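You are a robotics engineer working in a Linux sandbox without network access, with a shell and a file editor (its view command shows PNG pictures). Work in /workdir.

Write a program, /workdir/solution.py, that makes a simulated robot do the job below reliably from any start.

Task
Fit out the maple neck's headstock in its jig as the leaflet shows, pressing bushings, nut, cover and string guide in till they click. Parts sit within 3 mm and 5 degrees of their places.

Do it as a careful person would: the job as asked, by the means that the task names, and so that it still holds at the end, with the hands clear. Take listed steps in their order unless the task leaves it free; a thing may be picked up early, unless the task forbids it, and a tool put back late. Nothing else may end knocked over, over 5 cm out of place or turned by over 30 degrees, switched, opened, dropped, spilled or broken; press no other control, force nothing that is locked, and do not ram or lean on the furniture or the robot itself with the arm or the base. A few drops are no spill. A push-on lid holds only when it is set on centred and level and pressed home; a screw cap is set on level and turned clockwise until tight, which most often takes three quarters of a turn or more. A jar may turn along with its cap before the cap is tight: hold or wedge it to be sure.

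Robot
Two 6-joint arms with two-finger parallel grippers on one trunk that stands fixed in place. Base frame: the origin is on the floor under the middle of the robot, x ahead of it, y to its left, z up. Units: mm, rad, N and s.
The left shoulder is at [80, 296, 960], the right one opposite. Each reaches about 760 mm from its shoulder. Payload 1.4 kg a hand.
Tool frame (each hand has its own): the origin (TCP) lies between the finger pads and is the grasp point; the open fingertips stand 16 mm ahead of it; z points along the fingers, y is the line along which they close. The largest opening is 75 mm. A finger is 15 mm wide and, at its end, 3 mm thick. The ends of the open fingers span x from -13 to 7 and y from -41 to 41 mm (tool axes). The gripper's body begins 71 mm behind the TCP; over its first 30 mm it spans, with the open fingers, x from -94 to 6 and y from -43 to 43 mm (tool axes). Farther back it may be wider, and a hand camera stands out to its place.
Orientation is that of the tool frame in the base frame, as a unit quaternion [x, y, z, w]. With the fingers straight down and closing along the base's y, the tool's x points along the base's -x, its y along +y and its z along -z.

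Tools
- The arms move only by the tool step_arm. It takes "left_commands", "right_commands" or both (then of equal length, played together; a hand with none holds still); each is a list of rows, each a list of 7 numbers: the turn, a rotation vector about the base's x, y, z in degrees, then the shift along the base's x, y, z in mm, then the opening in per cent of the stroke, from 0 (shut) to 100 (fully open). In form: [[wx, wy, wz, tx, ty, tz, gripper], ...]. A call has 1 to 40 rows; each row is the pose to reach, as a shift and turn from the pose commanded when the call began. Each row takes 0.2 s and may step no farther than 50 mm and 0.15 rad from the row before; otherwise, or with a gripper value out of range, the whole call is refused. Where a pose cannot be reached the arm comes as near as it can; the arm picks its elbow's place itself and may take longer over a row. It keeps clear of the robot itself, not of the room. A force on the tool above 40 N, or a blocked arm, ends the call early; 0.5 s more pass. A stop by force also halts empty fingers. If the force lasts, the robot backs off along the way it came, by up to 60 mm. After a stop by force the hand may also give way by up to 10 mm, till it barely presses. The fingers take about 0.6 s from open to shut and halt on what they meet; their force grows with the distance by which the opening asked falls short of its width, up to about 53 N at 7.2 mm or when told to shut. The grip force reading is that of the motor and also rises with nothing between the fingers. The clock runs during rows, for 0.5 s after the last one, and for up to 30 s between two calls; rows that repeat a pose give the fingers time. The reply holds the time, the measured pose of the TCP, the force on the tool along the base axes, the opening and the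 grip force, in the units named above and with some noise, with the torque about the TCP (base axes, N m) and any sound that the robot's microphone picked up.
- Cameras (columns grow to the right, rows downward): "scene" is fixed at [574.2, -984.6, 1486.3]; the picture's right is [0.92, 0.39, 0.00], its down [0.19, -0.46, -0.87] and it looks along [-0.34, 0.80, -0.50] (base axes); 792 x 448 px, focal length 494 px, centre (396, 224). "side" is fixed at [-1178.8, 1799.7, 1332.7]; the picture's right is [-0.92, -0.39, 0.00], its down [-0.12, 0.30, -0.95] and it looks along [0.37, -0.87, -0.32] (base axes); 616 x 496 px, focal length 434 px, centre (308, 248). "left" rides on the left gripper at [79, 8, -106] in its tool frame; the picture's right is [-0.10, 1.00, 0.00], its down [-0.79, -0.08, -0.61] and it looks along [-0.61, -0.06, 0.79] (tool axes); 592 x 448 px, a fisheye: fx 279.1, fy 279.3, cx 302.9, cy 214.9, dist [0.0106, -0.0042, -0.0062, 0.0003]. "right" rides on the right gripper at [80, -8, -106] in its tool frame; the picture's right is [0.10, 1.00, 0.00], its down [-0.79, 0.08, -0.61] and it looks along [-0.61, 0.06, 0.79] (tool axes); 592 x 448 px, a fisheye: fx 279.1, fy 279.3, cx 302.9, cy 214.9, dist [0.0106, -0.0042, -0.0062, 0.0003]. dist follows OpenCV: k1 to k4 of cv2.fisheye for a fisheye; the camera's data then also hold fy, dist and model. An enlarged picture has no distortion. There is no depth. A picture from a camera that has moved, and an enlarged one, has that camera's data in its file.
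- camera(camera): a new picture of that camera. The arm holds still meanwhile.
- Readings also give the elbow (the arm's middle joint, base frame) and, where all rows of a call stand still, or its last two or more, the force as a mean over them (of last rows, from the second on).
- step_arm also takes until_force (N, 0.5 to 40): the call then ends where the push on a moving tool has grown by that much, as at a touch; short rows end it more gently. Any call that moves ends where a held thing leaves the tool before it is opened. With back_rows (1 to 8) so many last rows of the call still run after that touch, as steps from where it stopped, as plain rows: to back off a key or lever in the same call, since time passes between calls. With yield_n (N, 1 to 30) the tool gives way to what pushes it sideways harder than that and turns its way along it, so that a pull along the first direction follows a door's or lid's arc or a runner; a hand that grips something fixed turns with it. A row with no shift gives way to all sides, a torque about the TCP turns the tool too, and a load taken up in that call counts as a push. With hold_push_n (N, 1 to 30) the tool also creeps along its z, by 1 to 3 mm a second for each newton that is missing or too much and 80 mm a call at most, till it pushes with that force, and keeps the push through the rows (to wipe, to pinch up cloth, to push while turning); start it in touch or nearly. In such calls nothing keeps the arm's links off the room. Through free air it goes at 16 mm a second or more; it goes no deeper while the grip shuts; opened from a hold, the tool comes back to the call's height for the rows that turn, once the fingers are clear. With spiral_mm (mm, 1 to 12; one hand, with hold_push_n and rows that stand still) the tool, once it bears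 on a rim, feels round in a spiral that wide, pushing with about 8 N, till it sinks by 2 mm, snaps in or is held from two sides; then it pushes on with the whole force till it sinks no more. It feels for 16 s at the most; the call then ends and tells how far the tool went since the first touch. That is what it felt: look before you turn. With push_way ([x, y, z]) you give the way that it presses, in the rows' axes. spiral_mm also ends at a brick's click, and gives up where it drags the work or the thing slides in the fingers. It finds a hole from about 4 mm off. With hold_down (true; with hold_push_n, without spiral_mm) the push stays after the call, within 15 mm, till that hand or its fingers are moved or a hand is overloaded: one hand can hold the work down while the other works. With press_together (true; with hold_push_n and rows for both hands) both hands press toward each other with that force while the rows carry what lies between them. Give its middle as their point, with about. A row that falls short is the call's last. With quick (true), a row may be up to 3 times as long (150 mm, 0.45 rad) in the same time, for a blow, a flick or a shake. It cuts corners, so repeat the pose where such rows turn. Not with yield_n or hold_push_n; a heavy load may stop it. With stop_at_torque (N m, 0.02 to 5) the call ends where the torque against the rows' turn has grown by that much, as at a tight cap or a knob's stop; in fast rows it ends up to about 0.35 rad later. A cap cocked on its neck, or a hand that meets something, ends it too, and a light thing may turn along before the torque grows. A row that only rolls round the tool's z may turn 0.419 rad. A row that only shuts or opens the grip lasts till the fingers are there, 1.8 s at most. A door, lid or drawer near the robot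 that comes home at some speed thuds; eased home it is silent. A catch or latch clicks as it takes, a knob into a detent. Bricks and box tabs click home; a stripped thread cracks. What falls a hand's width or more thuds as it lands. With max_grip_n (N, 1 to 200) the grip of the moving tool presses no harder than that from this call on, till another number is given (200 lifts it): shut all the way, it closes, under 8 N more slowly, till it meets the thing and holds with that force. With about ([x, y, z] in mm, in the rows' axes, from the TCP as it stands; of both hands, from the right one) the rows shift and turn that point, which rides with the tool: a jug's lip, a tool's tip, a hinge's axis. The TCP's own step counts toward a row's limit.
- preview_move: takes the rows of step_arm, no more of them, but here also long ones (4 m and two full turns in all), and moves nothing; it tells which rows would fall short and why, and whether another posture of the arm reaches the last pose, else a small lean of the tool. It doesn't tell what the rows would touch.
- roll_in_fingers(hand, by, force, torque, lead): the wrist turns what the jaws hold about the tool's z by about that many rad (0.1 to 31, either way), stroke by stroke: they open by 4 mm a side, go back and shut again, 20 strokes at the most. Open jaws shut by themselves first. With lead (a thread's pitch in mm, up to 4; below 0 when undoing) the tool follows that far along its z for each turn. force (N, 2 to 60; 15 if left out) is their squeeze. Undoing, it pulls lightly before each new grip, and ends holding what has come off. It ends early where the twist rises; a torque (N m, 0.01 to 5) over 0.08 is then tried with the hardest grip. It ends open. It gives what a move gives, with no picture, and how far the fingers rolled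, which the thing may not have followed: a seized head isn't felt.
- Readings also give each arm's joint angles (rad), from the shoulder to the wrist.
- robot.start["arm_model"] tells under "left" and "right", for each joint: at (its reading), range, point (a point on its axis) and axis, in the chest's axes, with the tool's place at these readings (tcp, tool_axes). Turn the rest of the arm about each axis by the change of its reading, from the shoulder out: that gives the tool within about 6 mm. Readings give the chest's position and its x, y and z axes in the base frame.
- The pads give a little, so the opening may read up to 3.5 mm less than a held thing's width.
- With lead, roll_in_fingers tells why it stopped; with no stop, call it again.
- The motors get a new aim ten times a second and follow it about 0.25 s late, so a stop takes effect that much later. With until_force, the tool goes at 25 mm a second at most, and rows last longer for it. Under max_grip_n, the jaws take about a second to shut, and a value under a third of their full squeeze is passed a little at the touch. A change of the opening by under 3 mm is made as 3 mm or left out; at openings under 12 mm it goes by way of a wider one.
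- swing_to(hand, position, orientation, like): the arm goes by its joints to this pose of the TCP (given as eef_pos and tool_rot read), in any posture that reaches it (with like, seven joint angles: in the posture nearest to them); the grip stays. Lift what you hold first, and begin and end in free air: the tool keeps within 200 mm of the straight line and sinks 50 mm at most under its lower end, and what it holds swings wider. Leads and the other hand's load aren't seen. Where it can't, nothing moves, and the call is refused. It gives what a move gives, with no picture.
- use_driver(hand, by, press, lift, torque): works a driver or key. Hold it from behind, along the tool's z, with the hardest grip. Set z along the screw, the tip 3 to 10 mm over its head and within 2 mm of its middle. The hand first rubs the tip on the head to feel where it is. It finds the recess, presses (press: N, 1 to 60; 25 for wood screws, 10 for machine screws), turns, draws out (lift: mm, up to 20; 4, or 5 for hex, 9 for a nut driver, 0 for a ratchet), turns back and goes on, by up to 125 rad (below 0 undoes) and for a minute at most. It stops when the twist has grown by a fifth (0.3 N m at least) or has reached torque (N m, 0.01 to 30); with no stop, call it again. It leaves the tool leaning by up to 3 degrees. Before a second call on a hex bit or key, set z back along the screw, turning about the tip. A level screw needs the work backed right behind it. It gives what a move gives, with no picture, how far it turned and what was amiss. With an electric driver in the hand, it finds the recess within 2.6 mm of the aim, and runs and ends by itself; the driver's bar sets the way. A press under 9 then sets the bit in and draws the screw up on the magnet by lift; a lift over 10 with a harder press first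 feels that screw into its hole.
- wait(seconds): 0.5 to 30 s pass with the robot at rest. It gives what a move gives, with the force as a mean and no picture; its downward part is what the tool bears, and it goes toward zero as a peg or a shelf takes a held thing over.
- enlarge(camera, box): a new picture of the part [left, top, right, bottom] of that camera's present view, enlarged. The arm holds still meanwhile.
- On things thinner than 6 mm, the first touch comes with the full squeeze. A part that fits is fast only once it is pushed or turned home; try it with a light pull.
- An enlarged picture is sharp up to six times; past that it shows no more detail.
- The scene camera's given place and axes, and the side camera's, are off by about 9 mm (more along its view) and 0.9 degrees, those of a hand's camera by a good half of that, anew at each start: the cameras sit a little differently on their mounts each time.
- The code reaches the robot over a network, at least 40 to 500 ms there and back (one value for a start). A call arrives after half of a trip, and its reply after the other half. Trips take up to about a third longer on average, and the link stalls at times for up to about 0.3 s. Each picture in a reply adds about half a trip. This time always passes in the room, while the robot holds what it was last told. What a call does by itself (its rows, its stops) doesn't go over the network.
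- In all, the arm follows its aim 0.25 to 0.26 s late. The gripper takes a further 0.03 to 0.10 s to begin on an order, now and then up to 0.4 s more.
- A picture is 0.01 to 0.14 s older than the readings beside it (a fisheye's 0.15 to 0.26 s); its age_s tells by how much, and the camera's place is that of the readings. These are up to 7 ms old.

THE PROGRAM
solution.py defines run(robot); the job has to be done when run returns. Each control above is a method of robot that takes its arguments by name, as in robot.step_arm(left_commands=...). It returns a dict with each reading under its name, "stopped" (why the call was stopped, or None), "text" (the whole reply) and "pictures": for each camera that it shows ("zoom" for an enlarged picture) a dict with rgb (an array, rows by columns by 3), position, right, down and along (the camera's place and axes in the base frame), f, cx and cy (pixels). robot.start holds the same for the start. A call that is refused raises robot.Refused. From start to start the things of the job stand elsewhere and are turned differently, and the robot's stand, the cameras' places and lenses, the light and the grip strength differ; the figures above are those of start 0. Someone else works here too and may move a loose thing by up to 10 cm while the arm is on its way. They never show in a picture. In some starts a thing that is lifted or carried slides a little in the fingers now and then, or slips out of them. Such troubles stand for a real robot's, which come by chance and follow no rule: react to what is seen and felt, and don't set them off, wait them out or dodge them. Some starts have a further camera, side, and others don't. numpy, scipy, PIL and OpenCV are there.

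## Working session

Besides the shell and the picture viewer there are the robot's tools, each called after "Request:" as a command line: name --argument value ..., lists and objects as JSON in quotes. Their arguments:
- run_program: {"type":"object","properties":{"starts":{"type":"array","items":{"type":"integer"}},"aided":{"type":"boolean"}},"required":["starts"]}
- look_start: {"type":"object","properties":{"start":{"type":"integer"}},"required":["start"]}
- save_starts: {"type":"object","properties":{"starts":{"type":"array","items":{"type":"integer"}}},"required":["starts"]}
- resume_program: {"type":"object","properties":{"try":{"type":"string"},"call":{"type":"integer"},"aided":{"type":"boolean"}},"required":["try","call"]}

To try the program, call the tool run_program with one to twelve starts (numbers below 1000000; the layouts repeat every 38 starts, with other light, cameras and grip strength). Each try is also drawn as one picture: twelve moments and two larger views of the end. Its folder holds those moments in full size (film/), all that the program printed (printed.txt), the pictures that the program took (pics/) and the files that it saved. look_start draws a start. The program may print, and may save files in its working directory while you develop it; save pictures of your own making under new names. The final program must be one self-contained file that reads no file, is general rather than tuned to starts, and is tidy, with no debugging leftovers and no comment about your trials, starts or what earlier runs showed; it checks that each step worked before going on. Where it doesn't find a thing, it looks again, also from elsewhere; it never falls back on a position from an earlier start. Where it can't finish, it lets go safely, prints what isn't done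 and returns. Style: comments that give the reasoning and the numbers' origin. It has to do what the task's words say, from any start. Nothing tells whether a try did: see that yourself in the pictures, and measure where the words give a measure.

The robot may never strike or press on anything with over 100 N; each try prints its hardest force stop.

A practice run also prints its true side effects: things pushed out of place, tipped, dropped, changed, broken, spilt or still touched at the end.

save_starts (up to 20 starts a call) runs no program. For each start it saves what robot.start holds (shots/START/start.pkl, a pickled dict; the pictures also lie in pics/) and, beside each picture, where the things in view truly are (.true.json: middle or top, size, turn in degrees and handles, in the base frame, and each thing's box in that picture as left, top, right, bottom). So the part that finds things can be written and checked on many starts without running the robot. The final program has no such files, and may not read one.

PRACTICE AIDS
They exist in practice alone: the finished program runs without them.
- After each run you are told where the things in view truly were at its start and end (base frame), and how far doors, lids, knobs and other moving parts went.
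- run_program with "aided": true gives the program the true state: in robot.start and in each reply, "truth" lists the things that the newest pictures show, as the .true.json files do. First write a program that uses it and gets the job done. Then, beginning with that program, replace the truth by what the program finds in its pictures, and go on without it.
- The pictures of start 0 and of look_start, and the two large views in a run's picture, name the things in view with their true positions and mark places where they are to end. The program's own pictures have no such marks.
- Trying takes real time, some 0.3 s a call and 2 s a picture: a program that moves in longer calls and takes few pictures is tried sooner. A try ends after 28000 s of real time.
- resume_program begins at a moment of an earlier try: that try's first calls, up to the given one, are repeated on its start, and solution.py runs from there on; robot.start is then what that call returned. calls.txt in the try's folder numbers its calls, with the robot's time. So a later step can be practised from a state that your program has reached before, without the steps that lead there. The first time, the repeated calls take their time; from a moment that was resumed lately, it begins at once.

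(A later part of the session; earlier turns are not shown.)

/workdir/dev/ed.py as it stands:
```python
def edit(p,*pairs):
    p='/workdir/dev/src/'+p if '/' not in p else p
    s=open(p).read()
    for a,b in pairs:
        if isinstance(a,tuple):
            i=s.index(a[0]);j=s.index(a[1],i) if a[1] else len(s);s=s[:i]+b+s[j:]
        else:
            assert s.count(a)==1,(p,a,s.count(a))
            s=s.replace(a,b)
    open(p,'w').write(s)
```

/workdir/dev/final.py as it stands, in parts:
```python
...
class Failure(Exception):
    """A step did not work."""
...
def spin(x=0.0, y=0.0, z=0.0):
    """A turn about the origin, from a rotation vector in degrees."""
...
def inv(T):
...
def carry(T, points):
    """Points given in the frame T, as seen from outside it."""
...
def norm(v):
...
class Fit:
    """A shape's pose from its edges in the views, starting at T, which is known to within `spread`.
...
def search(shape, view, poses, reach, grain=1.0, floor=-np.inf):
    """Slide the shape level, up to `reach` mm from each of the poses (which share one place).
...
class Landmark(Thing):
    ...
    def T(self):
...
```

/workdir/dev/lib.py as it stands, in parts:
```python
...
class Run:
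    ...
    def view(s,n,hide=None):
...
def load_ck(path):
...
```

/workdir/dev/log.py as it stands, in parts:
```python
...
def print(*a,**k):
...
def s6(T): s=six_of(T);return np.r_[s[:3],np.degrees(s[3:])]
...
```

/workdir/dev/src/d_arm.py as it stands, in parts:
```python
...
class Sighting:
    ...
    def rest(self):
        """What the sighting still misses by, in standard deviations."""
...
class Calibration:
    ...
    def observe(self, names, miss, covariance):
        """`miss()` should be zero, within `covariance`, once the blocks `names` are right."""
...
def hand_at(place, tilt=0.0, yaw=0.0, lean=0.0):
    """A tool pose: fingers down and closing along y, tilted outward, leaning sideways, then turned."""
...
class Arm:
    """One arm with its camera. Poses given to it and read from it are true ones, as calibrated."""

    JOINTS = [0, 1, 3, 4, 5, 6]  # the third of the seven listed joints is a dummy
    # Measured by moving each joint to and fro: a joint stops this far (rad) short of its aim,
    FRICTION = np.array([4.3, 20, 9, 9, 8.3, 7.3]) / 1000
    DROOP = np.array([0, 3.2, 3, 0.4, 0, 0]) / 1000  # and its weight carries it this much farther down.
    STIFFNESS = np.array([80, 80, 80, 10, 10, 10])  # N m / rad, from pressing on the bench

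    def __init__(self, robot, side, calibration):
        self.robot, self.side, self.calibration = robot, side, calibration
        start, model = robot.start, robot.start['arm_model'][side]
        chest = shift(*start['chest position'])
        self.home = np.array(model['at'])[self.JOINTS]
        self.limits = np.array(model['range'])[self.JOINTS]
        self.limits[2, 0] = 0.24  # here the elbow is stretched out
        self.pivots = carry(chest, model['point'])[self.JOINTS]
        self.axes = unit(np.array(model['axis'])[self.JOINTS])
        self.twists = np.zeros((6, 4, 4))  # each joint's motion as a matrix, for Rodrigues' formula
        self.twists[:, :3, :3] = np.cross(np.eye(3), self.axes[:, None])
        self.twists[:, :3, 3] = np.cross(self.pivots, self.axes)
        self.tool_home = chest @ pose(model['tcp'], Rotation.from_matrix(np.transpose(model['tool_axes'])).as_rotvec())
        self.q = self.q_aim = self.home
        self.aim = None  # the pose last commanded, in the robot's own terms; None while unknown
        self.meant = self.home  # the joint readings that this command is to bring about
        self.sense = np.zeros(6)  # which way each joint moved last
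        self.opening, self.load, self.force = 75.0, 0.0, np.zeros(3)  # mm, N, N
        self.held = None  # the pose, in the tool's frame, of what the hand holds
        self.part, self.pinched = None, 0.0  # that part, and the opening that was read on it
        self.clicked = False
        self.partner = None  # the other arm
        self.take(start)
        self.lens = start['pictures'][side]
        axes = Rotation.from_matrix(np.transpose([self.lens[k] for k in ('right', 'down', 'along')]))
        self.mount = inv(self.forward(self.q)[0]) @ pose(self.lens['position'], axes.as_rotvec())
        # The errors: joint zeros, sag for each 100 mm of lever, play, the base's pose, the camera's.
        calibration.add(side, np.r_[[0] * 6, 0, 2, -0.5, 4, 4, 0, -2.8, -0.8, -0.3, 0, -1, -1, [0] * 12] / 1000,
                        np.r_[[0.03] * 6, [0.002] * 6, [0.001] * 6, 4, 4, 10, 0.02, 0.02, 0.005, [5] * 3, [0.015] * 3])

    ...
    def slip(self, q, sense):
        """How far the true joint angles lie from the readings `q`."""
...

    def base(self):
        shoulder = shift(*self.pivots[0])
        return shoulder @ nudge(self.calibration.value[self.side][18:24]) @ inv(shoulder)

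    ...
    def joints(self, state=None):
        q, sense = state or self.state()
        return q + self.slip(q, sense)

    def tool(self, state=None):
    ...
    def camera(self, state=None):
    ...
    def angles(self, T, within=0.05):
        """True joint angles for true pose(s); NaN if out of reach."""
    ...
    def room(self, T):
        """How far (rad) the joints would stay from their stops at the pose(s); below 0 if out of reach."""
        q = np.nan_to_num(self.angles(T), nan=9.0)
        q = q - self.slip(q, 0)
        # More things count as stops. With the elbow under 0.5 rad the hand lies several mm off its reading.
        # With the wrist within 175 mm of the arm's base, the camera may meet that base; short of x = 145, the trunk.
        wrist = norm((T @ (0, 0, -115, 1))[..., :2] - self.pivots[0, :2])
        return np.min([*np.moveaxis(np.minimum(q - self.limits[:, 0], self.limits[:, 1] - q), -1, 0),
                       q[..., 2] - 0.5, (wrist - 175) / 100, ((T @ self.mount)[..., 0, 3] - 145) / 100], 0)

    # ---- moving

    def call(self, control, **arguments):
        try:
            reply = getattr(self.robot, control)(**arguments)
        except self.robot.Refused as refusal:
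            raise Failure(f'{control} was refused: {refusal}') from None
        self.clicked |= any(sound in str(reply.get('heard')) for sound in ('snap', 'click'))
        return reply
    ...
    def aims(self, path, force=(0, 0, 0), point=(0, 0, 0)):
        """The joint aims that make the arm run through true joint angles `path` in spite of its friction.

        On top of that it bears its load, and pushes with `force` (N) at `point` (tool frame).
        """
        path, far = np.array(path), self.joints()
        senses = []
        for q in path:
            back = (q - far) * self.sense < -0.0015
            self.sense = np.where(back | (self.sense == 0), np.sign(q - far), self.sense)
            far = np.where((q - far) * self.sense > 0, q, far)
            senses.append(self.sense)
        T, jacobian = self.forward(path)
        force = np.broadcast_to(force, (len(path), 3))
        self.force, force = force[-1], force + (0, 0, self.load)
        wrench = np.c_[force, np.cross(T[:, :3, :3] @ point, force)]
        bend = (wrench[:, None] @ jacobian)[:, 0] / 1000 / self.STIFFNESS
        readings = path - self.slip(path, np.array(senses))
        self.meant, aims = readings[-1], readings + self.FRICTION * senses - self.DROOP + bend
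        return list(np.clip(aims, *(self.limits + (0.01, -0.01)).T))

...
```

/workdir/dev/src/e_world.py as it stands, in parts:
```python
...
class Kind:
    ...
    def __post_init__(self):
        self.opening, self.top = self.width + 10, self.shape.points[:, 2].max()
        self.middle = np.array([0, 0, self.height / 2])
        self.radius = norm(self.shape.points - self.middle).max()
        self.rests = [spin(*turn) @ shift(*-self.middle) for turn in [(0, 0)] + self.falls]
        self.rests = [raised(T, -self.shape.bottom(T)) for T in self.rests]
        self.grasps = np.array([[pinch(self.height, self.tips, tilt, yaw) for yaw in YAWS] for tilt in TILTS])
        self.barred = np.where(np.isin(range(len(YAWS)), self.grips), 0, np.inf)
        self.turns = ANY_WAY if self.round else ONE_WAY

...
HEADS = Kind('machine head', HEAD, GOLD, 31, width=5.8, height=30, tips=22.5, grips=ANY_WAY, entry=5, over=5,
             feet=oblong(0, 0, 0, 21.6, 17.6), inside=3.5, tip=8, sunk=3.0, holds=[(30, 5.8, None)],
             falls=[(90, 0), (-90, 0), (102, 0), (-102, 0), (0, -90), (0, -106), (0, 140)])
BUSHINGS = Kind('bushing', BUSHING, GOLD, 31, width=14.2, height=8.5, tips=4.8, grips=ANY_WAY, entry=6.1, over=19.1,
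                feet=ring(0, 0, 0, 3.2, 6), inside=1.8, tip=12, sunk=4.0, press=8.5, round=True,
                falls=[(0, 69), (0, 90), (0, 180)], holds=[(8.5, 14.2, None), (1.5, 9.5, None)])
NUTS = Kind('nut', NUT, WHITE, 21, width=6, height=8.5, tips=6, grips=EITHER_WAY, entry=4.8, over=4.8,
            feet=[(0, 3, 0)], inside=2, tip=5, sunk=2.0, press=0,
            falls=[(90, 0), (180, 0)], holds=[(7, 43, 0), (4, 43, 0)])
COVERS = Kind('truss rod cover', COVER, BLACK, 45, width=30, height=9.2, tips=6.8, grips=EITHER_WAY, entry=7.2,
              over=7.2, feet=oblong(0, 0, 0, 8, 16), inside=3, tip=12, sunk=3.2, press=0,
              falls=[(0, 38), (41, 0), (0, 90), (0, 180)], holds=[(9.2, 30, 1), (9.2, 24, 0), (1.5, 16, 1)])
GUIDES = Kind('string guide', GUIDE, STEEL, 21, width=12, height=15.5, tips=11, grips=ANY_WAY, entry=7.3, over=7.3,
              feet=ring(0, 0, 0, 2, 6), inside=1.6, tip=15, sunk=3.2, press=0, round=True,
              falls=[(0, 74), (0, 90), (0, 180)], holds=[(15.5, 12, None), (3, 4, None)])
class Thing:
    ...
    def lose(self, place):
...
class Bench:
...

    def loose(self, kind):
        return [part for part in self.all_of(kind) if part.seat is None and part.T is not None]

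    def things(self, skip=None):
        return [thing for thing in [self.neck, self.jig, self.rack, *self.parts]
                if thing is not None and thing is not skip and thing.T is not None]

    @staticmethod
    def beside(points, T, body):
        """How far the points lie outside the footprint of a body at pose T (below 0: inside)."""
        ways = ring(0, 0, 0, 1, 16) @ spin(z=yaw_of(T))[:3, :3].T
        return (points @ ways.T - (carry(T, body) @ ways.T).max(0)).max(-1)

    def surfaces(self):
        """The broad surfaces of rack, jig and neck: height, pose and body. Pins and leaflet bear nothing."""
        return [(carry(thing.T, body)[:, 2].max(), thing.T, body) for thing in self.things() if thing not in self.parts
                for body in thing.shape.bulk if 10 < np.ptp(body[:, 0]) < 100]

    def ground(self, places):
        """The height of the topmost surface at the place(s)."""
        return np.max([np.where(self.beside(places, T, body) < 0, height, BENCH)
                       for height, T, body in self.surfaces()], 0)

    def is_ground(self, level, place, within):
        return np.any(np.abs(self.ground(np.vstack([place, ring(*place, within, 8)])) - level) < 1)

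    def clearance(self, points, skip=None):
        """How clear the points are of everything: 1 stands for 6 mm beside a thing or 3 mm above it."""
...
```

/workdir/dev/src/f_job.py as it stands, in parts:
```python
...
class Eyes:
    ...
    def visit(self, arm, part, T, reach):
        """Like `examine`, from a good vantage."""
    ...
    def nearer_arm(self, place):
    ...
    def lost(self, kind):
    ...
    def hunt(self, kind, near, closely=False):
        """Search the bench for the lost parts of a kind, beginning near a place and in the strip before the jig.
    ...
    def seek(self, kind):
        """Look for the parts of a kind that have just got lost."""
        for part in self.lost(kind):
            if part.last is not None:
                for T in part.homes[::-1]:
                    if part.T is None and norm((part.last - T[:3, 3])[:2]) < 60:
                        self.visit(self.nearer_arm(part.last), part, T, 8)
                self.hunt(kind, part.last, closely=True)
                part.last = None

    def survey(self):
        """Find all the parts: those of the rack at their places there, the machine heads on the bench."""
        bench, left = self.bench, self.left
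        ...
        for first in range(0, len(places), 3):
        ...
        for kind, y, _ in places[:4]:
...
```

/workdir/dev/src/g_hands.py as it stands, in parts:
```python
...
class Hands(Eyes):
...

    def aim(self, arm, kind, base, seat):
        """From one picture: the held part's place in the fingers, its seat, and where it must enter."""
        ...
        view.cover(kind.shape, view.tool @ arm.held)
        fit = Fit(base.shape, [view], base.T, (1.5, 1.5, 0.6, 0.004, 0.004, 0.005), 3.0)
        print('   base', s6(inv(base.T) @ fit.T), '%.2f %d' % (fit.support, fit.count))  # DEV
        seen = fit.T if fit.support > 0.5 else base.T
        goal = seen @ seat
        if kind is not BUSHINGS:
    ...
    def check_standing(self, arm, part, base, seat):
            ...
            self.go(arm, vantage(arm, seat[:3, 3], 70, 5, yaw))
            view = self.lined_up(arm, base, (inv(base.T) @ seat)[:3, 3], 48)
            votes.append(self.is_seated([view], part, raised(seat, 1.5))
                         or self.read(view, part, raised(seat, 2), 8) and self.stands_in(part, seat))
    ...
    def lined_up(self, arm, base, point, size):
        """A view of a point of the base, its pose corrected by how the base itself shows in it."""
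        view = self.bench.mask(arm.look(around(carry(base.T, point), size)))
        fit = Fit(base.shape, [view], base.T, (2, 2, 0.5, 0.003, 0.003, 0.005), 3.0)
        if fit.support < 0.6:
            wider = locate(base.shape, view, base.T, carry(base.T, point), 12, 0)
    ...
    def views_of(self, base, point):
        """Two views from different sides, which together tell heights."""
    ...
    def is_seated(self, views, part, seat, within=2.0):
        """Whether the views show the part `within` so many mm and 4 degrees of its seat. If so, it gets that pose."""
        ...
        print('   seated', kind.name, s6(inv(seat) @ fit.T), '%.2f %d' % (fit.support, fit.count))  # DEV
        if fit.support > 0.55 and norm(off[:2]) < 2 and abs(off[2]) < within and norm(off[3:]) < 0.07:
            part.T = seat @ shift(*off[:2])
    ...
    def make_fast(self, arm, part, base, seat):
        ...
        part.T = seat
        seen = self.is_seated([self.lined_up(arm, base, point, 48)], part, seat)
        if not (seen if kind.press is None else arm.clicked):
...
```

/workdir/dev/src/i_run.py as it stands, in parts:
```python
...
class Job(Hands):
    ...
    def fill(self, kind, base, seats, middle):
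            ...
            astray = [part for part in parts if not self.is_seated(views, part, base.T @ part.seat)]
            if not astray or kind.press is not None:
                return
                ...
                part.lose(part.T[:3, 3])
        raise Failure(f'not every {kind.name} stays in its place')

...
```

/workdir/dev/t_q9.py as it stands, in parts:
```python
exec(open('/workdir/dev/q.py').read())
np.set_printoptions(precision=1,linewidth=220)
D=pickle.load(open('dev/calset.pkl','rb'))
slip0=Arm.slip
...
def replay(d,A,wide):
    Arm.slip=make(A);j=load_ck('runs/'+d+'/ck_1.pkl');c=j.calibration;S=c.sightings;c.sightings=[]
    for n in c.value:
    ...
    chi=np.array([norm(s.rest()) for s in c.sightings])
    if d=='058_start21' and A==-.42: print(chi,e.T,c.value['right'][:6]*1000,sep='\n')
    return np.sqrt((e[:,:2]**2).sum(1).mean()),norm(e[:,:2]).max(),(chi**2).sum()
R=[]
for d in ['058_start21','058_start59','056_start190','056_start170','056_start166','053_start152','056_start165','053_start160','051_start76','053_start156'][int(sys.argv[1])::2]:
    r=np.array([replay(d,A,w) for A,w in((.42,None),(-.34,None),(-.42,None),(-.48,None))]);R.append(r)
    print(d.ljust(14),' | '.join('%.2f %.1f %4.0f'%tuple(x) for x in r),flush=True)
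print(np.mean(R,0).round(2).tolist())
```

```bash
cd /workdir; cat dev/src/h_neck.py; sed -n 352,383p dev/src/d_arm.py
```

```text
# --------------------------------------------------------------------------- carrying the neck

POSTS = POCKET + HEADS.top - NECK_SEAT  # how far above its seat the neck meets the posts
CRADLE_END = 568.0  # along the neck: on this edge of the cradle it turns while its head is up


class NeckCarry:
    """Both hands take the neck to the jig and lay its heel in the cradle. Then the right one lowers the headstock.

    A far jig is reached only with the fingers leaning outward. The neck creeps in any grip that is
    not flat on its sides, so it is gripped upright and rolled along with the hands.
    """

    WEIGHT = 5.0  # N, from how far the arms sink under it
    HIGH = POSTS + 28  # two arms that hold one thing keep their height only to some 10 mm

    def __init__(self, eyes):
        self.eyes, self.bench, self.arms = eyes, eyes.bench, eyes.arms
        self.right, self.left = self.arms
        self.start, self.seat = self.bench.neck.T, raised(self.bench.jig.T, NECK_SEAT)
        self.seat[:2, 3] = np.mean([carry(head.T, (0, 0, 30)) for head in self.bench.all_of(HEADS)], 0)[:2]
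        self.openings = {self.right: 62, self.left: 73}  # the neck is 44 and 55 mm wide at the hands
        plans = {}
        for self.roll in range(0, 19, 2):
            plans[self.roll] = (self.choose(self.right, (135, 128, 160), 90),
                                self.choose(self.left, (480, 440, 400), -90))
        self.roll = min(plans, key=lambda roll: (roll / 8) ** 2 + sum(cost for cost, _ in plans[roll]))
        self.grips = {arm: grip for arm, (_, grip) in zip(self.arms, plans[self.roll])}
        for arm, grip in self.grips.items():  # DEV
            print('neck grip', arm.side, 'roll', self.roll, 'y %.0f tilt %.0f room %.2f' % (grip[1, 3], lean_of(grip @ spin(y=180)), arm.room(self.over(POSTS) @ grip)))  # DEV
        self.bias = {arm: np.zeros(3) for arm in self.arms}  # what each hand's aim has been found to need

    def over(self, head, heel=0.0, back=0.0, aside=0.0, roll=0.0):
        """The rolled neck's pose with its headstock's middle and its heel's low edge so high over their seats.

        It is drawn `back` mm toward its head, and the heel lies `aside` mm outward.
        """
        roll = max(roll, self.roll)
        pitch, yaw = np.degrees([heel + 29 * np.sin(np.radians(roll)) - head, -aside]) / CRADLE_END
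        return self.seat @ shift(0, -back, head + 3) @ spin(pitch, 0, yaw) @ spin(y=-roll) @ shift(z=-3)

    def choose(self, arm, places, yaw):
        """The best grip (tool pose in the neck's frame) at one of the places along the neck, and its cost."""
        tilts = range(-10, 41, 5)  # farther tilted, the camera would meet the posts
        grid = np.array(list(itertools.product(places, tilts)))
        grips = np.array([shift(y=y) @ pinch(18, 6, tilt, yaw) for y, tilt in grid])
        stations = self.start, self.over(self.HIGH, 30, 10, 9), self.over(self.HIGH), self.over(self.roll / 2)
        tools = np.array([T @ grips for T in stations])
        points = hand_points(self.openings[arm]) @ np.swapaxes(tools[..., :3, :3], -1, -2) + tools[..., None, :3, 3]
        clear = self.bench.clearance(points, self.bench.neck).min((0, 2))
        cost = (3 * np.maximum(0, 1 - arm.room(tools).min(0) / 0.2) ** 2 + 3 * np.maximum(0, 1 - clear) ** 2
                + (((grid - (places[0], 0)) / (150, 50)) ** 2).sum(1))
        return cost.min(), grips[cost.argmin()]

    def holders(self):
        return [arm for arm in self.arms if arm.held is not None]

    def rehearse(self):
        """Where the posts seem to the right arm when it is bent as it will be with the neck, which will hide them."""
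        arm = self.right
        arm.opening = self.openings[arm]
        self.eyes.go(arm, turned(self.over(POSTS + 18) @ self.grips[arm], arm.pivots[0], [-9])[0])
        tips = self.over(POSTS)[:3, 3]
        return carry(inv(self.eyes.lined_up(arm, self.bench.jig, (0, 0, PLATE), 75).error), tips) - tips

    def see(self, arm, T, spread):
        view = hide_fingers(arm.look(around(carry(arm.tool(), (25, 0, 0)), 90)))
        place = view.tool[:3, 3]
        fit = Fit(NECK, [view], T, spread, 3.0, frame=shift(*place))
        for pitch in (0, 4, -4, 8, -8, 12, -12):  # it may have slid, or swung down at its other end
            if fit.support < 0.7:
                guess = shift(*place) @ spin(x=pitch) @ shift(*-place) @ T
                fit = max(fit, locate(NECK, view, guess, place, 12, 3, (0, -5, -10)), key=lambda other: other.support)
        print('   neck', arm.side, s6(shift(*-view.tool[:3, 3]) @ fit.T @ inv(T) @ shift(*view.tool[:3, 3])), '%.2f %d' % (fit.support, fit.count), 'w %.1f' % arm.width)  # DEV
        if fit.support < 0.55:
            raise Failure(f'the neck is not at the {arm.side} hand')
        return fit.T

    def regard(self, arm):
        """See how the neck sits in a hand. Gives its pose."""
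        T = self.see(arm, arm.tool() @ arm.held, (2, 2, 2, 0.04, 0.04, 0.02))
        arm.held = inv(arm.tool()) @ T
        print('      at', s6(inv(self.seat) @ T), 'elbow %.2f' % arm.q[2])  # DEV
        return T

    def handy(self, arm, T):
        """The neck's pose T, rolled as far as the arm needs to reach its grip."""
        rolls = range(19) if T[2, 3] > BENCH + 15 else [0]  # on the bench there is no room to roll
        poses = np.array([T @ shift(z=18) @ spin(y=-roll) @ shift(z=-18) for roll in rolls])
        return poses[np.minimum(arm.room(shift(z=40) @ poses @ self.grips[arm]), 0.1).argmax()]

    def take(self, T, arms):
        """Grip the neck, which lies at T, with those of the arms that don't hold it yet."""
        free, seen = [arm for arm in arms if arm.held is None], {}
        self.eyes.busy = list(arms)
        for arm in free:
            arm.opening = self.openings[arm]
            arm.travel(raised(self.handy(arm, T) @ self.grips[arm], 40), max(CRUISE + 30, T[2, 3] + 60))
        for arm in free:
            seen[arm] = self.handy(arm, self.see(arm, T, (2, 2, 1, 0.005, 0.005, 0.01)))
            arm.land(seen[arm] @ self.grips[arm], (0, 0, 0), (1.5, 1.5))
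        for arm in free:
            arm.opening, arm.held = 0, inv(arm.tool()) @ seen[arm]
        run_arms({arm: [arm.q_aim] for arm in arms})
        for arm in arms:
            self.regard(arm)
            arm.load = self.WEIGHT / 2

    def goal(self, arm, T):
        """The hand's pose that has the neck at T. The grip keeps its planned turn, so that no errors add up."""
        tool = T @ self.grips[arm]
        tool[:3, 3] = (T @ inv(arm.held))[:3, 3] + self.bias[arm]
        return tool

    def bring(self, way, step):
        """Carry the neck through a list of poses."""
        plans = {arm: [arm.tool()] for arm in self.holders()}
        for T in way:
            count = max(len(between(poses[-1], self.goal(arm, T), step)) for arm, poses in plans.items())
            for arm, poses in plans.items():
                poses += between(poses[-1], self.goal(arm, T), count=count)
        run_arms({arm: arm.aims(arm.through(poses[1:] + poses[-1:] * 2)) for arm, poses in plans.items()})
        if any(arm.width < 30 for arm in plans):
            raise Failure('a hand has lost the neck')

    def set_heel(self):
        """Lay the heel between the cradle's cheeks, which stand 12 mm high and leave it 2.7 mm on each side.

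        Rolled by 8 degrees or more, its near edge dips in from well outside, and it slides home against the near cheek.
        """
        left, end = self.left, (-29, CRADLE_END, 0)
        for aside in (9, 14, 6, 18):
            left.load = self.WEIGHT / 2
            self.bring([self.over(self.HIGH, 26, 10, aside, 8)] * 2 + [self.over(self.HIGH, 8, 10, aside, 8)], 8)
            print('   heel', carry(inv(self.seat) @ self.regard(left), end) - end)  # DEV
            left.load = 0
            self.bring([self.over(self.HIGH, 0, 10, aside, 8), self.over(self.HIGH, -3, 10, -9, 8),
                        self.over(self.HIGH, -3, 10, -5)], 3)
            off = carry(inv(self.seat) @ self.regard(left), end) - end
            print('   heel down', off)  # DEV
            if off[2] < 5 and off[0] < 4:
                return
        raise Failure('the heel does not go into the cradle')

    def hover(self, offset, height):
        """Come down to `height` over the seat, again and again, till the holes are within about 1 mm of the posts.

        The hand comes from the side each time, so that the base joint takes up its play the same way.
        """
        arm, loop = self.right, ((11, 0), (11, 14), (11, 14), (11, 0), (0, 0))
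        for count in range(1, 13):
            self.bring([self.over(height + up, 0, back, -6) for up, back in loop], 4)
            miss = (self.over(height) - self.regard(arm))[:3, 3] + offset
            print('   miss', height, miss, self.bias[arm])  # DEV
            if max(norm(miss[:2]) / 1.1, -miss[2] / 3.5) < 0.9 + 0.1 * count:
                return
            # The neck turns about its heel, so the holes move 1.3 times as far as the hand. Heights scatter most.
            self.bias[arm] = np.clip(self.bias[arm] + miss / (1.3, 1, 2) / min(0.7 + 0.5 * count, 3), -14, 14)

    def lower_head(self, offset):
        """Lower the headstock over the posts, which the holes clear by 2.2 mm, and then over their collars."""
        arm = self.right
        rows = 21 * np.sin(np.radians(self.roll))  # the near holes lie so much lower, the far ones higher
        offset = offset + (0, 0, 1.5)  # the links bend under the load, unread
        self.bias[arm] = offset + (0, 3, 0)  # the heel drags in the cradle

        def height():
            return (self.regard(arm) - self.seat)[2, 3] - offset[2]

        for aside in [np.zeros(3)] * 2 + list(ring(0, 0, 0, 2.5, 7)[[0, 3, 6, 2, 5, 1, 4]]):
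            if height() < POSTS - rows - 5:
                break
            arm.load = 0.65 * self.WEIGHT
            self.bring([self.over(POSTS + rows + 14, 0, 0, -6)], 4)
            self.hover(offset + aside, POSTS + rows + 5)
            self.bring([self.over(POSTS - rows - 5, 0, 0, -6)], 3)
            arm.load = 0.35 * self.WEIGHT
            self.bring([self.over(POSTS - rows - 9, 0, 0, -6)], 3)
        else:
            raise Failure('the posts do not enter the holes')
        arm.load, self.bias[arm] = 0, offset
        rest = self.over(1.5 * rows, 0, 0, -6)  # its near edge rests on the machine heads
        self.bring([rest], 3)
        # The collars are 7 mm high and leave under 1 mm of play. Strokes to and fro pass the place where it drops.
        for way in ring(0, 0, 0, 1, 7)[[0, 3, 6, 2, 5, 1, 4] * 2]:
            print('   down', 1.5 * rows)  # DEV
            if height() < 1.5 * rows + 1.2:
                break
            arm.push(shift(*2 * way) @ self.goal(arm, rest), 3 * way + DOWN, (0, 0, 0), 6)
        arm.ease()

    def release(self, arms):
        """Open slowly, so that a rolled neck settles flat in the fingers, and rise."""
        for part in (0, 0.15, 0.3, 1):
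            for arm in arms:
                arm.opening, arm.load, arm.held = self.openings[arm] - 16 * (1 - part), 0, None
            run_arms({arm: [arm.q_aim] * 2 for arm in arms})
        for arm in arms:
            arm.move(raised(arm.tool(), 50), 10)

    def carry_across(self):
        self.take(self.start, self.arms)
        self.bring([raised(self.start, 15)], 5)
        self.bring([raised(self.start, NECK_SEAT + self.HIGH)] * 2, 15)
        for arm in self.arms:
            self.regard(arm)
        self.bring([self.over(self.HIGH, 30, 10)], 20)
        self.bias[self.right][2] = 0.6 * (self.over(self.HIGH) - self.regard(self.right))[2, 3]
        self.set_heel()
        self.release([self.left])
        self.eyes.park(self.right)

    def measure(self):
        """See how the neck lies on the jig, free of the hands."""
        arm, middle = self.right, carry(self.seat, (0, 20, HEADSTOCK))
        self.eyes.go(arm, vantage(arm, middle, 85, 10))
        view = self.bench.mask(arm.look(around(middle, 80)))
        fit = locate(NECK, view, self.seat, middle, 20, 3, range(0, 36, 7))
        if fit.support < 0.6:
            raise Failure('the neck is not on the jig')
        flat = shift(*fit.T[:3, 3]) @ spin(z=yaw_of(fit.T))
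        level = Fit(NECK, [view], flat, (3, 3, 3, 0.005, 0.005, 0.01), 2.0)  # it tells the height better
        print('neck', s6(inv(self.seat) @ fit.T), s6(inv(self.seat) @ level.T), '%.2f %.2f %d' % (fit.support, level.support, fit.count))  # DEV
        self.bench.neck = Thing(NECK, (level if level.support > fit.support - 0.05 else fit).T)
        return self.bench.neck.T, view

    def see_posts(self, neck, view):
        """See that a post stands in each hole, and where."""
        view.uncover()
        hide_fingers(view)
        for head in self.bench.all_of(HEADS):
            post = neck @ shift(z=-NECK_SEAT) @ head.seat
            fit = Fit(POST, [view], post, (1.5, 1.5, 0.3, 0.002, 0.002, 0.002), 2.0, neck[2, 3] + HEADSTOCK + 0.5)
            print('post', s6(inv(post) @ fit.T), '%.2f %d' % (fit.support, fit.count))  # DEV
            if fit.support < 0.5:
                raise Failure('a post does not stand in its hole')
            head.T = fit.T

    def run(self):
        offset = self.rehearse()
        self.carry_across()
        for _ in range(4):
            try:
                self.lower_head(offset)
            except Failure:
                print('MISHAP in lower_head')  # DEV
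                if self.right.width > 30:  # one that has slipped out is simply taken up again
                    raise
            self.release([self.right])
            T, view = self.measure()
            if abs(T[2, 3] - self.seat[2, 3]) < 2.8 and lean_of(inv(self.seat) @ T) < 0.9:
                return self.see_posts(T, view)
            self.take(T, [self.right])
        raise Failure('the neck does not come to lie flat')

    def retreat(self):
        """After a mishap: lay the neck back where it was taken."""
        for arm in self.holders():
            if arm.width < 30:
                self.release([arm])
        T = self.regard(self.holders()[0]) if self.holders() else self.bench.neck.T
        if abs(T[2, 3] - BENCH) > 3 or lean_of(T) > 1:
            self.take(T, self.arms)
            top = self.seat[2, 3] + self.HIGH
            self.bias = {arm: np.zeros(3) for arm in self.arms}
            if T[0, 3] > self.seat[0, 3] - 100:
                self.bring([raised(self.regard(self.right), 20), self.over(self.HIGH, 30, 10)], 4)
            else:
                self.bring([raised(T, 20)], 4)
            self.bring([raised(self.start, top - BENCH)] * 2 + [raised(self.start, 12)], 15)
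            for arm in self.arms:
                arm.load = 0
            self.bring([self.start], 3)
        if self.holders():
            self.release(self.holders())

def run_arms(plans):
    """Command each arm's joint aims (lists of one length), one to a row."""
    plans = {arm: np.array([arm.q_aim, *aims]) for arm, aims in plans.items()}
    ways = np.array([gap(*(arm.forward(q)[0] for q in (aims[:-1], aims[1:]))) for arm, aims in plans.items()])
    turns = np.array([np.abs(np.diff(aims, axis=0)).max(1) for aims in plans.values()])
    # A row may step 50 mm and 0.15 rad.
    counts = np.max([norm(ways[..., :3]) / 45, norm(ways[..., 3:]) / 0.135, turns / 0.25], (0, 1)).astype(int) + 1
    plans = {arm: np.vstack([np.linspace(a, b, count + 1)[1:] for a, b, count in zip(aims, aims[1:], counts)])
             for arm, aims in plans.items()}
    for first in range(0, counts.sum(), 40):  # a call takes 40 rows
        commands, ends = {}, {}
        for arm, aims in plans.items():
            commands[arm.side + '_commands'], poses = arm.rows(aims[first:first + 40])
            ends[arm] = poses[-1], aims[first:first + 40][-1]
        reply = arm.call('step_arm', **commands)
        for arm in plans:
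            arm.take(reply)
            arm.aim, arm.q_aim = ends[arm]
        astray = first + 40 >= counts.sum() and any(arm.astray() for arm in plans)
        print('   ASTRAY') if astray else None  # DEV
        if reply['stopped'] or 'out of reach' in reply['text'] or astray:
            for arm in arm, arm.partner:  # a stop changes the commanded poses of both
                arm.take(reply)
                arm.swing(arm.aims([arm.joints()])[0])
            raise Stopped(f"a move was stopped: {reply['stopped'] or 'the hand did not get there'}")


def hide_fingers(view, margin=1.5):
    view.cover(fingers(round(view.width, 1)), view.tool, margin)
    view.cover(PALM, view.tool)
    return view
```

```bash
cd /workdir; python3 - <<'E'
exec(open('/workdir/dev/ed.py').read())
edit('d_arm.py',
("""    STIFFNESS = np.array([80, 80, 80, 10, 10, 10])  # N m / rad, from pressing on the bench
""","""    STIFFNESS = np.array([80, 80, 80, 10, 10, 10])  # N m / rad, from pressing on the bench
    STRAIGHT = 0.24  # at this angle of the elbow the arm is stretched out
    FLEX = np.array([0, -0.5, 1, -0.5, 0, 0])  # these turns of the joints draw the hand in without turning it
"""),
("        self.limits[2, 0] = 0.24  # here the elbow is stretched out\n","        self.limits[2, 0] = self.STRAIGHT\n"),
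("""    def base(self):
""","""    def trim(self, q):
        \"\"\"A measure (rad squared) of how far a nearly stretched arm falls short of its reading.

        The zero errors would shift the fingertips outward by 180, 390 and 250 mm for each rad of
        shoulder, elbow and wrist. Sightings show that shift to be taken back, by turns of the joints
        that are right to the first order only. For two links of 258 mm, an elbow that reads as bent
        by b then reaches as if it were bent by hypot(b, trim / b), with trim = 2 * shift / 258.
        \"\"\"
        return self.calibration.value[self.side][1:4] @ (180, 390, 250) / 138 * np.cos(q[..., :1])

    def base(self):
"""),
("""        return q + self.slip(q, sense)
""","""        bend = max(q[2] - self.STRAIGHT, 0.1)
        return q + self.slip(q, sense) + self.FLEX * (np.hypot(bend, self.trim(q) / bend) - bend)

    def readings(self, q, sense):
        \"\"\"The inverse of `joints`; and how far the elbow stays from where stretching gains no more reach.\"\"\"
        q = q - self.slip(q, sense)
        bend, trim = q[..., 2:3] - self.STRAIGHT, np.abs(self.trim(q))
        read = np.sqrt((bend ** 2 + np.sqrt(np.maximum(bend ** 4 - 4 * trim ** 2, 0))) / 2)
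        return q + self.FLEX * (np.maximum(read, np.sqrt(trim)) - bend), (read - np.sqrt(trim))[..., 0]
"""),
(("        q = np.nan_to_num(self.angles(T), nan=9.0)","    # ---- moving"),
"""        q, spare = self.readings(np.nan_to_num(self.angles(T), nan=9.0), 0)
        # More things count as stops. With the elbow under 0.5 rad the hand can't be placed to a mm.
        # With the wrist within 175 mm of the arm's base, the camera may meet that base; short of x = 145, the trunk.
        wrist = norm((T @ (0, 0, -115, 1))[..., :2] - self.pivots[0, :2])
        return np.min([*np.moveaxis(np.minimum(q - self.limits[:, 0], self.limits[:, 1] - q), -1, 0),
                       spare, q[..., 2] - 0.5, (wrist - 175) / 100, ((T @ self.mount)[..., 0, 3] - 145) / 100], 0)

"""),
("readings = path - self.slip(path, np.array(senses))","readings = self.readings(path, np.array(senses))[0]"),
)
E
cat > dev/t_q10.py <<'E'
exec(open('/workdir/dev/q.py').read())
np.set_printoptions(precision=1,linewidth=220)
D=pickle.load(open('dev/calset.pkl','rb'))
def replay(d,v):
    Arm.trim=lambda s,q:s.calibration.value[s.side][1:4]@v*np.cos(q[...,:1]);j=load_ck('runs/'+d+'/ck_1.pkl');c=j.calibration;S=c.sightings;c.sightings=[]
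    for n in c.value: c.value[n][:]=c.prior[n][0]
    for s in S: c.observe(s.names,s.miss,np.linalg.inv(s.root.T@s.root))
    e=np.array([carry(j.right.camera(x['state'])@x['seen'],(0,0,22))-carry(j.bench.jig.T,(0,0,22)) for x in D[d]['X']])
    chi=np.array([norm(s.rest()) for s in c.sightings])
    return np.sqrt((e[:,:2]**2).sum(1).mean()),norm(e[:,:2]).max(),(chi**2).sum()
R=[];L=np.array([180,390,250.])
for d in ['058_start21','058_start59','056_start190','056_start170','056_start166','053_start152','056_start165','053_start160','051_start76','053_start156','051_start79','056_start169'][int(sys.argv[1])::2]:
    r=np.array([replay(d,v) for v in(np.array([0,0,1.68]),L/129,L/138,L/150)]);R.append(r)
    print(d.ljust(14),' | '.join('%.2f %.1f %4.0f'%tuple(x) for x in r),flush=True)
print(np.mean(R,0).round(2).tolist())
E
export OMP_NUM_THREADS=1 OPENBLAS_NUM_THREADS=1; (python3 dev/t_q10.py 0 > /tmp/a0 &  python3 dev/t_q10.py 1 > /tmp/a1; wait); cat /tmp/a0 /tmp/a1
```

```text
058_start21    0.87 1.4   93 | 0.96 1.7   99 | 0.95 1.6   94 | 0.94 1.6   89
056_start190   0.45 0.8   43 | 0.48 0.8   49 | 0.46 0.8   47 | 0.46 0.8   46
056_start166   0.45 0.8   69 | 0.62 1.3   69 | 0.51 1.0   69 | 0.41 0.7   68
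056_start165   0.39 0.8   82 | 0.39 0.8   90 | 0.39 0.8   87 | 0.38 0.8   84
051_start76    0.44 1.1   60 | 0.45 1.1   60 | 0.45 1.1   59 | 0.45 1.1   58
051_start79    0.40 0.7   74 | 0.49 0.9   78 | 0.45 0.7   77 | 0.41 0.7   76
[[0.5, 0.94, 70.41], [0.56, 1.1, 74.14], [0.53, 1.01, 72.0], [0.51, 0.94, 70.09]]
058_start59    0.94 1.3   76 | 1.02 1.4   83 | 1.01 1.4   77 | 1.00 1.5   71
056_start170   0.44 1.0   68 | 0.42 0.9   69 | 0.45 1.0   69 | 0.49 1.0   68
053_start152   0.46 1.1   75 | 0.48 1.0   83 | 0.47 1.1   80 | 0.47 1.1   77
053_start160   0.40 0.6   84 | 0.34 0.6   84 | 0.34 0.6   84 | 0.35 0.6   84
053_start156   0.50 0.8   65 | 0.48 0.8   62 | 0.50 0.8   62 | 0.52 0.8   61
056_start169   0.52 0.9   67 | 0.48 0.9   67 | 0.47 0.9   67 | 0.46 0.9   67
[[0.54, 0.93, 72.52], [0.54, 0.94, 74.84], [0.54, 0.95, 72.95], [0.55, 0.98, 71.29]]
```

```bash
cd /workdir; python3 - <<'E'
exec(open('/workdir/dev/ed.py').read())
edit('d_arm.py',
(("        The zero errors would shift","    def base(self):"),
"""        A zero error of the wrist's pitch would shift the fingertips outward by 250 mm a rad. Sightings
        show nine tenths of that taken back, by turns of the joints that are right to the first order
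        only. So, with links of 258 mm, an elbow that reads as bent by b reaches as if it were bent by
        hypot(b, trim / b), where trim = 2 * shift / 258.
        \"\"\"
        return 1.7 * self.calibration.value[self.side][3] * np.cos(q[..., :1])

"""))
edit('f_job.py',
(("        for part in self.lost(kind):\n            if part.last is not None:","    def survey"),
"""        parts = [part for part in self.lost(kind) if part.last is not None]
        for part in parts:
            for T in part.homes[::-1]:
                if part.T is None and norm((part.last - T[:3, 3])[:2]) < 60:
                    self.visit(self.nearer_arm(part.last), part, T, 8)
        for part in parts:
            if part.T is None:
                self.hunt(kind, part.last, closely=True)
            part.last = None

"""))
edit('g_hands.py',
(("        fit = Fit(base.shape, [view], base.T, (1.5, 1.5, 0.6","        goal = seen @ seat"),"        seen = self.refit(base, view)\n"),
("""    def aim(self, arm""","""    @staticmethod
    def refit(base, view):
        \"\"\"The pose of the jig or the neck as a view shows it; its known pose if too little of it shows.\"\"\"
        spread = (2, 2, 0.5, 0.003, 0.003, 0.005)
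        fit = Fit(base.shape, [view], base.T, spread, 3.0)
        if fit.support < 0.85:  # from 3 mm off, it may have settled on neighbouring edges
            wider = Fit(base.shape, [view], search(base.shape, view, [base.T], 8)[0], spread, 1.5)
            print('   wider', s6(inv(base.T) @ wider.T), '%.2f %d' % (wider.support, wider.count), s6(inv(base.T) @ fit.T), '%.2f %d' % (fit.support, fit.count))  # DEV
            fit = wider if wider.merit > fit.merit + 20 else fit
        print('   line' if view.arm.part is None else '   base', s6(inv(base.T) @ fit.T), '%.2f %d' % (fit.support, fit.count))  # DEV
        return fit.T if fit.support > 0.5 else base.T

    def aim(self, arm"""),
(("        fit = Fit(base.shape, [view], base.T, (2, 2, 0.5, 0.003, 0.003, 0.005), 3.0)\n        if fit.support < 0.6","        return view\n\n    def views_of"),
"""        view.error = base.T @ inv(self.refit(base, view))
        view.T, view.tool = view.error @ view.T, view.error @ view.tool
"""),
("view = self.lined_up(arm, base, (inv(base.T) @ seat)[:3, 3], 48)\n            votes","view = self.lined_up(arm, base, (inv(base.T) @ seat)[:3, 3], part.kind.scene)\n            votes"),
("view = self.lined_up(arm, base, (inv(base.T) @ seat)[:3, 3], 48)\n        goal","view = self.lined_up(arm, base, (inv(base.T) @ seat)[:3, 3], kind.scene)\n        goal"),
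("self.lined_up(arm, base, point, 48)","self.lined_up(arm, base, point, kind.scene)"),
("        if fit.support > 0.55 and norm(off[:2]) < 2 and abs(off[2]) < within and norm(off[3:]) < 0.07:",
 "        # In a single view, a part that stands too high may seem to be shifted instead.\n        if fit.support > 0.55 and norm(off[:2]) < 1 + len(views) and abs(off[2]) < within and norm(off[3:]) < 0.07:"),
)
edit('e_world.py',("        self.rests = [spin(*turn)","        self.scene = max(48, 40 + self.radius)  # a picture of this radius also shows enough of what it sits in\n        self.rests = [spin(*turn)"))
edit('i_run.py',
(("            if not astray or kind.press is not None:","        raise Failure(f'not every"),
"""            if kind.press is not None:  # these have clicked, or were seen to be home
                return
            # Handling a part that is well seated can only do harm, so a doubt is first checked from close by.
            astray = [part for part in astray
                      if not self.is_seated(self.views_of(base, part.seat[:3, 3]), part, base.T @ part.seat)]
            if not astray:
                return
            for part in astray:
                part.lose(part.T[:3, 3])
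"""))
E
python3 - <<'E'
exec(open('/workdir/dev/q.py').read())
print([(k.name,round(k.radius,1),round(k.scene,1)) for k in (HEADS,BUSHINGS,NUTS,COVERS,GUIDES)])
j=load_ck('runs/058_start21/ck_1.pkl');a=j.right
for q3 in (.3,.5,.6,.65,.7,.8,1,1.5,2.4):
    q=np.array([.1,1,q3,1,1.5,0]);t=a.joints((q,np.ones(6)));r,s=a.readings(t,np.ones(6));print(q3,t,(r-q)*1000,s)
print(a.room(np.array([hand_at((x,-250,790),10) for x in range(540,680,10)])))
print(a.room(hand_at((500,-250,790),10)),a.room(hand_at((900,-250,790),10)))
E
sh dev/mk.sh
```

```text
[('machine head', np.float64(38.0), np.float64(78.0)), ('bushing', np.float64(9.3), np.float64(49.3)), ('nut', np.float64(22.4), np.float64(62.4)), ('truss rod cover', np.float64(19.7), np.float64(59.7)), ('string guide', np.float64(12.1), np.float64(52.1))]
0.3 [0.14 0.23 1.86 0.13 1.5  0.04] [   0.   -774.93 1556.34 -778.59    0.02    0.  ] 1.209312949868806
0.5 [0.14 0.79 0.93 0.69 1.5  0.04] [   0.   -188.24  377.09 -189.03    0.02    0.  ] 0.230062972075667
0.6 [0.14 0.9  0.82 0.79 1.5  0.04] [  0.   -50.   100.01 -50.52   0.02   0.  ] 0.05298738814097942
0.65 [0.14 0.92 0.82 0.82 1.5  0.04] [ 0.    1.42 -2.98  0.96  0.02  0.  ] -1.2756571336980382e-05
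0.7 [0.14 0.94 0.82 0.84 1.5  0.04] [ 0.   -0.05 -0.15 -0.47  0.02  0.  ] 0.05282866798151614
0.8 [0.14 0.97 0.87 0.87 1.5  0.04] [ 0.   -0.16 -0.07 -0.54  0.02  0.  ] 0.1529108433976762
1 [0.14 0.99 1.03 0.89 1.5  0.04] [ 0.   -0.25 -0.05 -0.59  0.01  0.  ] 0.3529290364739011
1.5 [0.14 1.   1.51 0.9  1.5  0.04] [ 0.   -0.3  -0.05 -0.62  0.   -0.  ] 0.8529318255806957
2.4 [0.14 1.   2.4  0.89 1.5  0.04] [ 0.   -0.15 -0.02 -0.26 -0.02 -0.  ] 1.7529523361167545
[ 0.39  0.27  0.1  -0.08 -0.23 -7.56 -7.56 -7.56 -7.56 -7.56 -7.56 -7.56 -7.56 -7.56]
0.6949118427098843 -7.5574376577128675
```

```bash
cd /workdir && ls dev dev/src && wc -l dev/src/* solution.py dev/final_v1.py && ls runs | tail -20 && cat dev/mk.sh dev/final.sh
```

```text
dev:
a1.py
aimerr.py
align.pkl
arm1.py
arm2.py
arm3.py
base.py
calfit.pkl
calset.pkl
ck.json
e1.py
e2.py
ed.py
err.py
err2.py
final.py
final.sh
final_v1.py
index.py
kin.py
layouts.py
lib.py
log.py
m2.py
m3.py
meas.py
mis.py
mk.sh
mont.py
ortho.py
pics.py
q.py
rows.pkl
sfm.py
sfm1.pkl
sfm2.pkl
sfm2.py
sfm3.pkl
sfm3.py
src
src_old1
src_old10
src_old11
src_old12
src_old2
src_old3
src_old4
src_old5
src_old6
src_old7
src_old8
src_old9
standev.py
stat.py
t.py
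t2.py
t3.py
t5.py
t6.py
t7.py
t8.py
t9.py
t_cal.py
t_line.py
t_line2.py
t_q.py
t_q10.py
t_q2.py
t_q3.py
t_q4.py
t_q5.py
t_q6.py
t_q7.py
t_q8.py
t_q9.py
tab.py
tilts.py
unused.py
x1.py
x10.py
x11.py
x2.py
x3.py
x4.py
x40.py
x5.py
x50.py
x6.py
x7.py
x8.py
x9.py
xdrop.py
xlim.py
xres.py

dev/src:
a_geom.py
b_shapes.py
c_vision.py
d_arm.py
e_world.py
f_job.py
g_hands.py
h_neck.py
i_run.py
   121 dev/src/a_geom.py
   177 dev/src/b_shapes.py
   205 dev/src/c_vision.py
   402 dev/src/d_arm.py
   419 dev/src/e_world.py
   242 dev/src/f_job.py
   376 dev/src/g_hands.py
   276 dev/src/h_neck.py
   100 dev/src/i_run.py
  2383 solution.py
  2240 dev/final_v1.py
  6941 total
056_start170
056_start171
056_start190
056_start191
056_start192
056_start193
057_start20
057_start21
057_start22
057_start23
057_start24
057_start25
057_start26
057_start27
057_start28
057_start29
057_start30
057_start31
058_start21
058_start59
#!/bin/sh
# dev build: sources + optional experiment + logging
cd /workdir; cat dev/src/*.py $@ dev/log.py > solution.py; python3 -c "import ast;ast.parse(open('solution.py').read())"; python3 -m pyflakes solution.py 2>/dev/null
#!/bin/sh
cat /workdir/dev/src/*.py | grep -v '# DEV$' > /workdir/dev/final.py
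```

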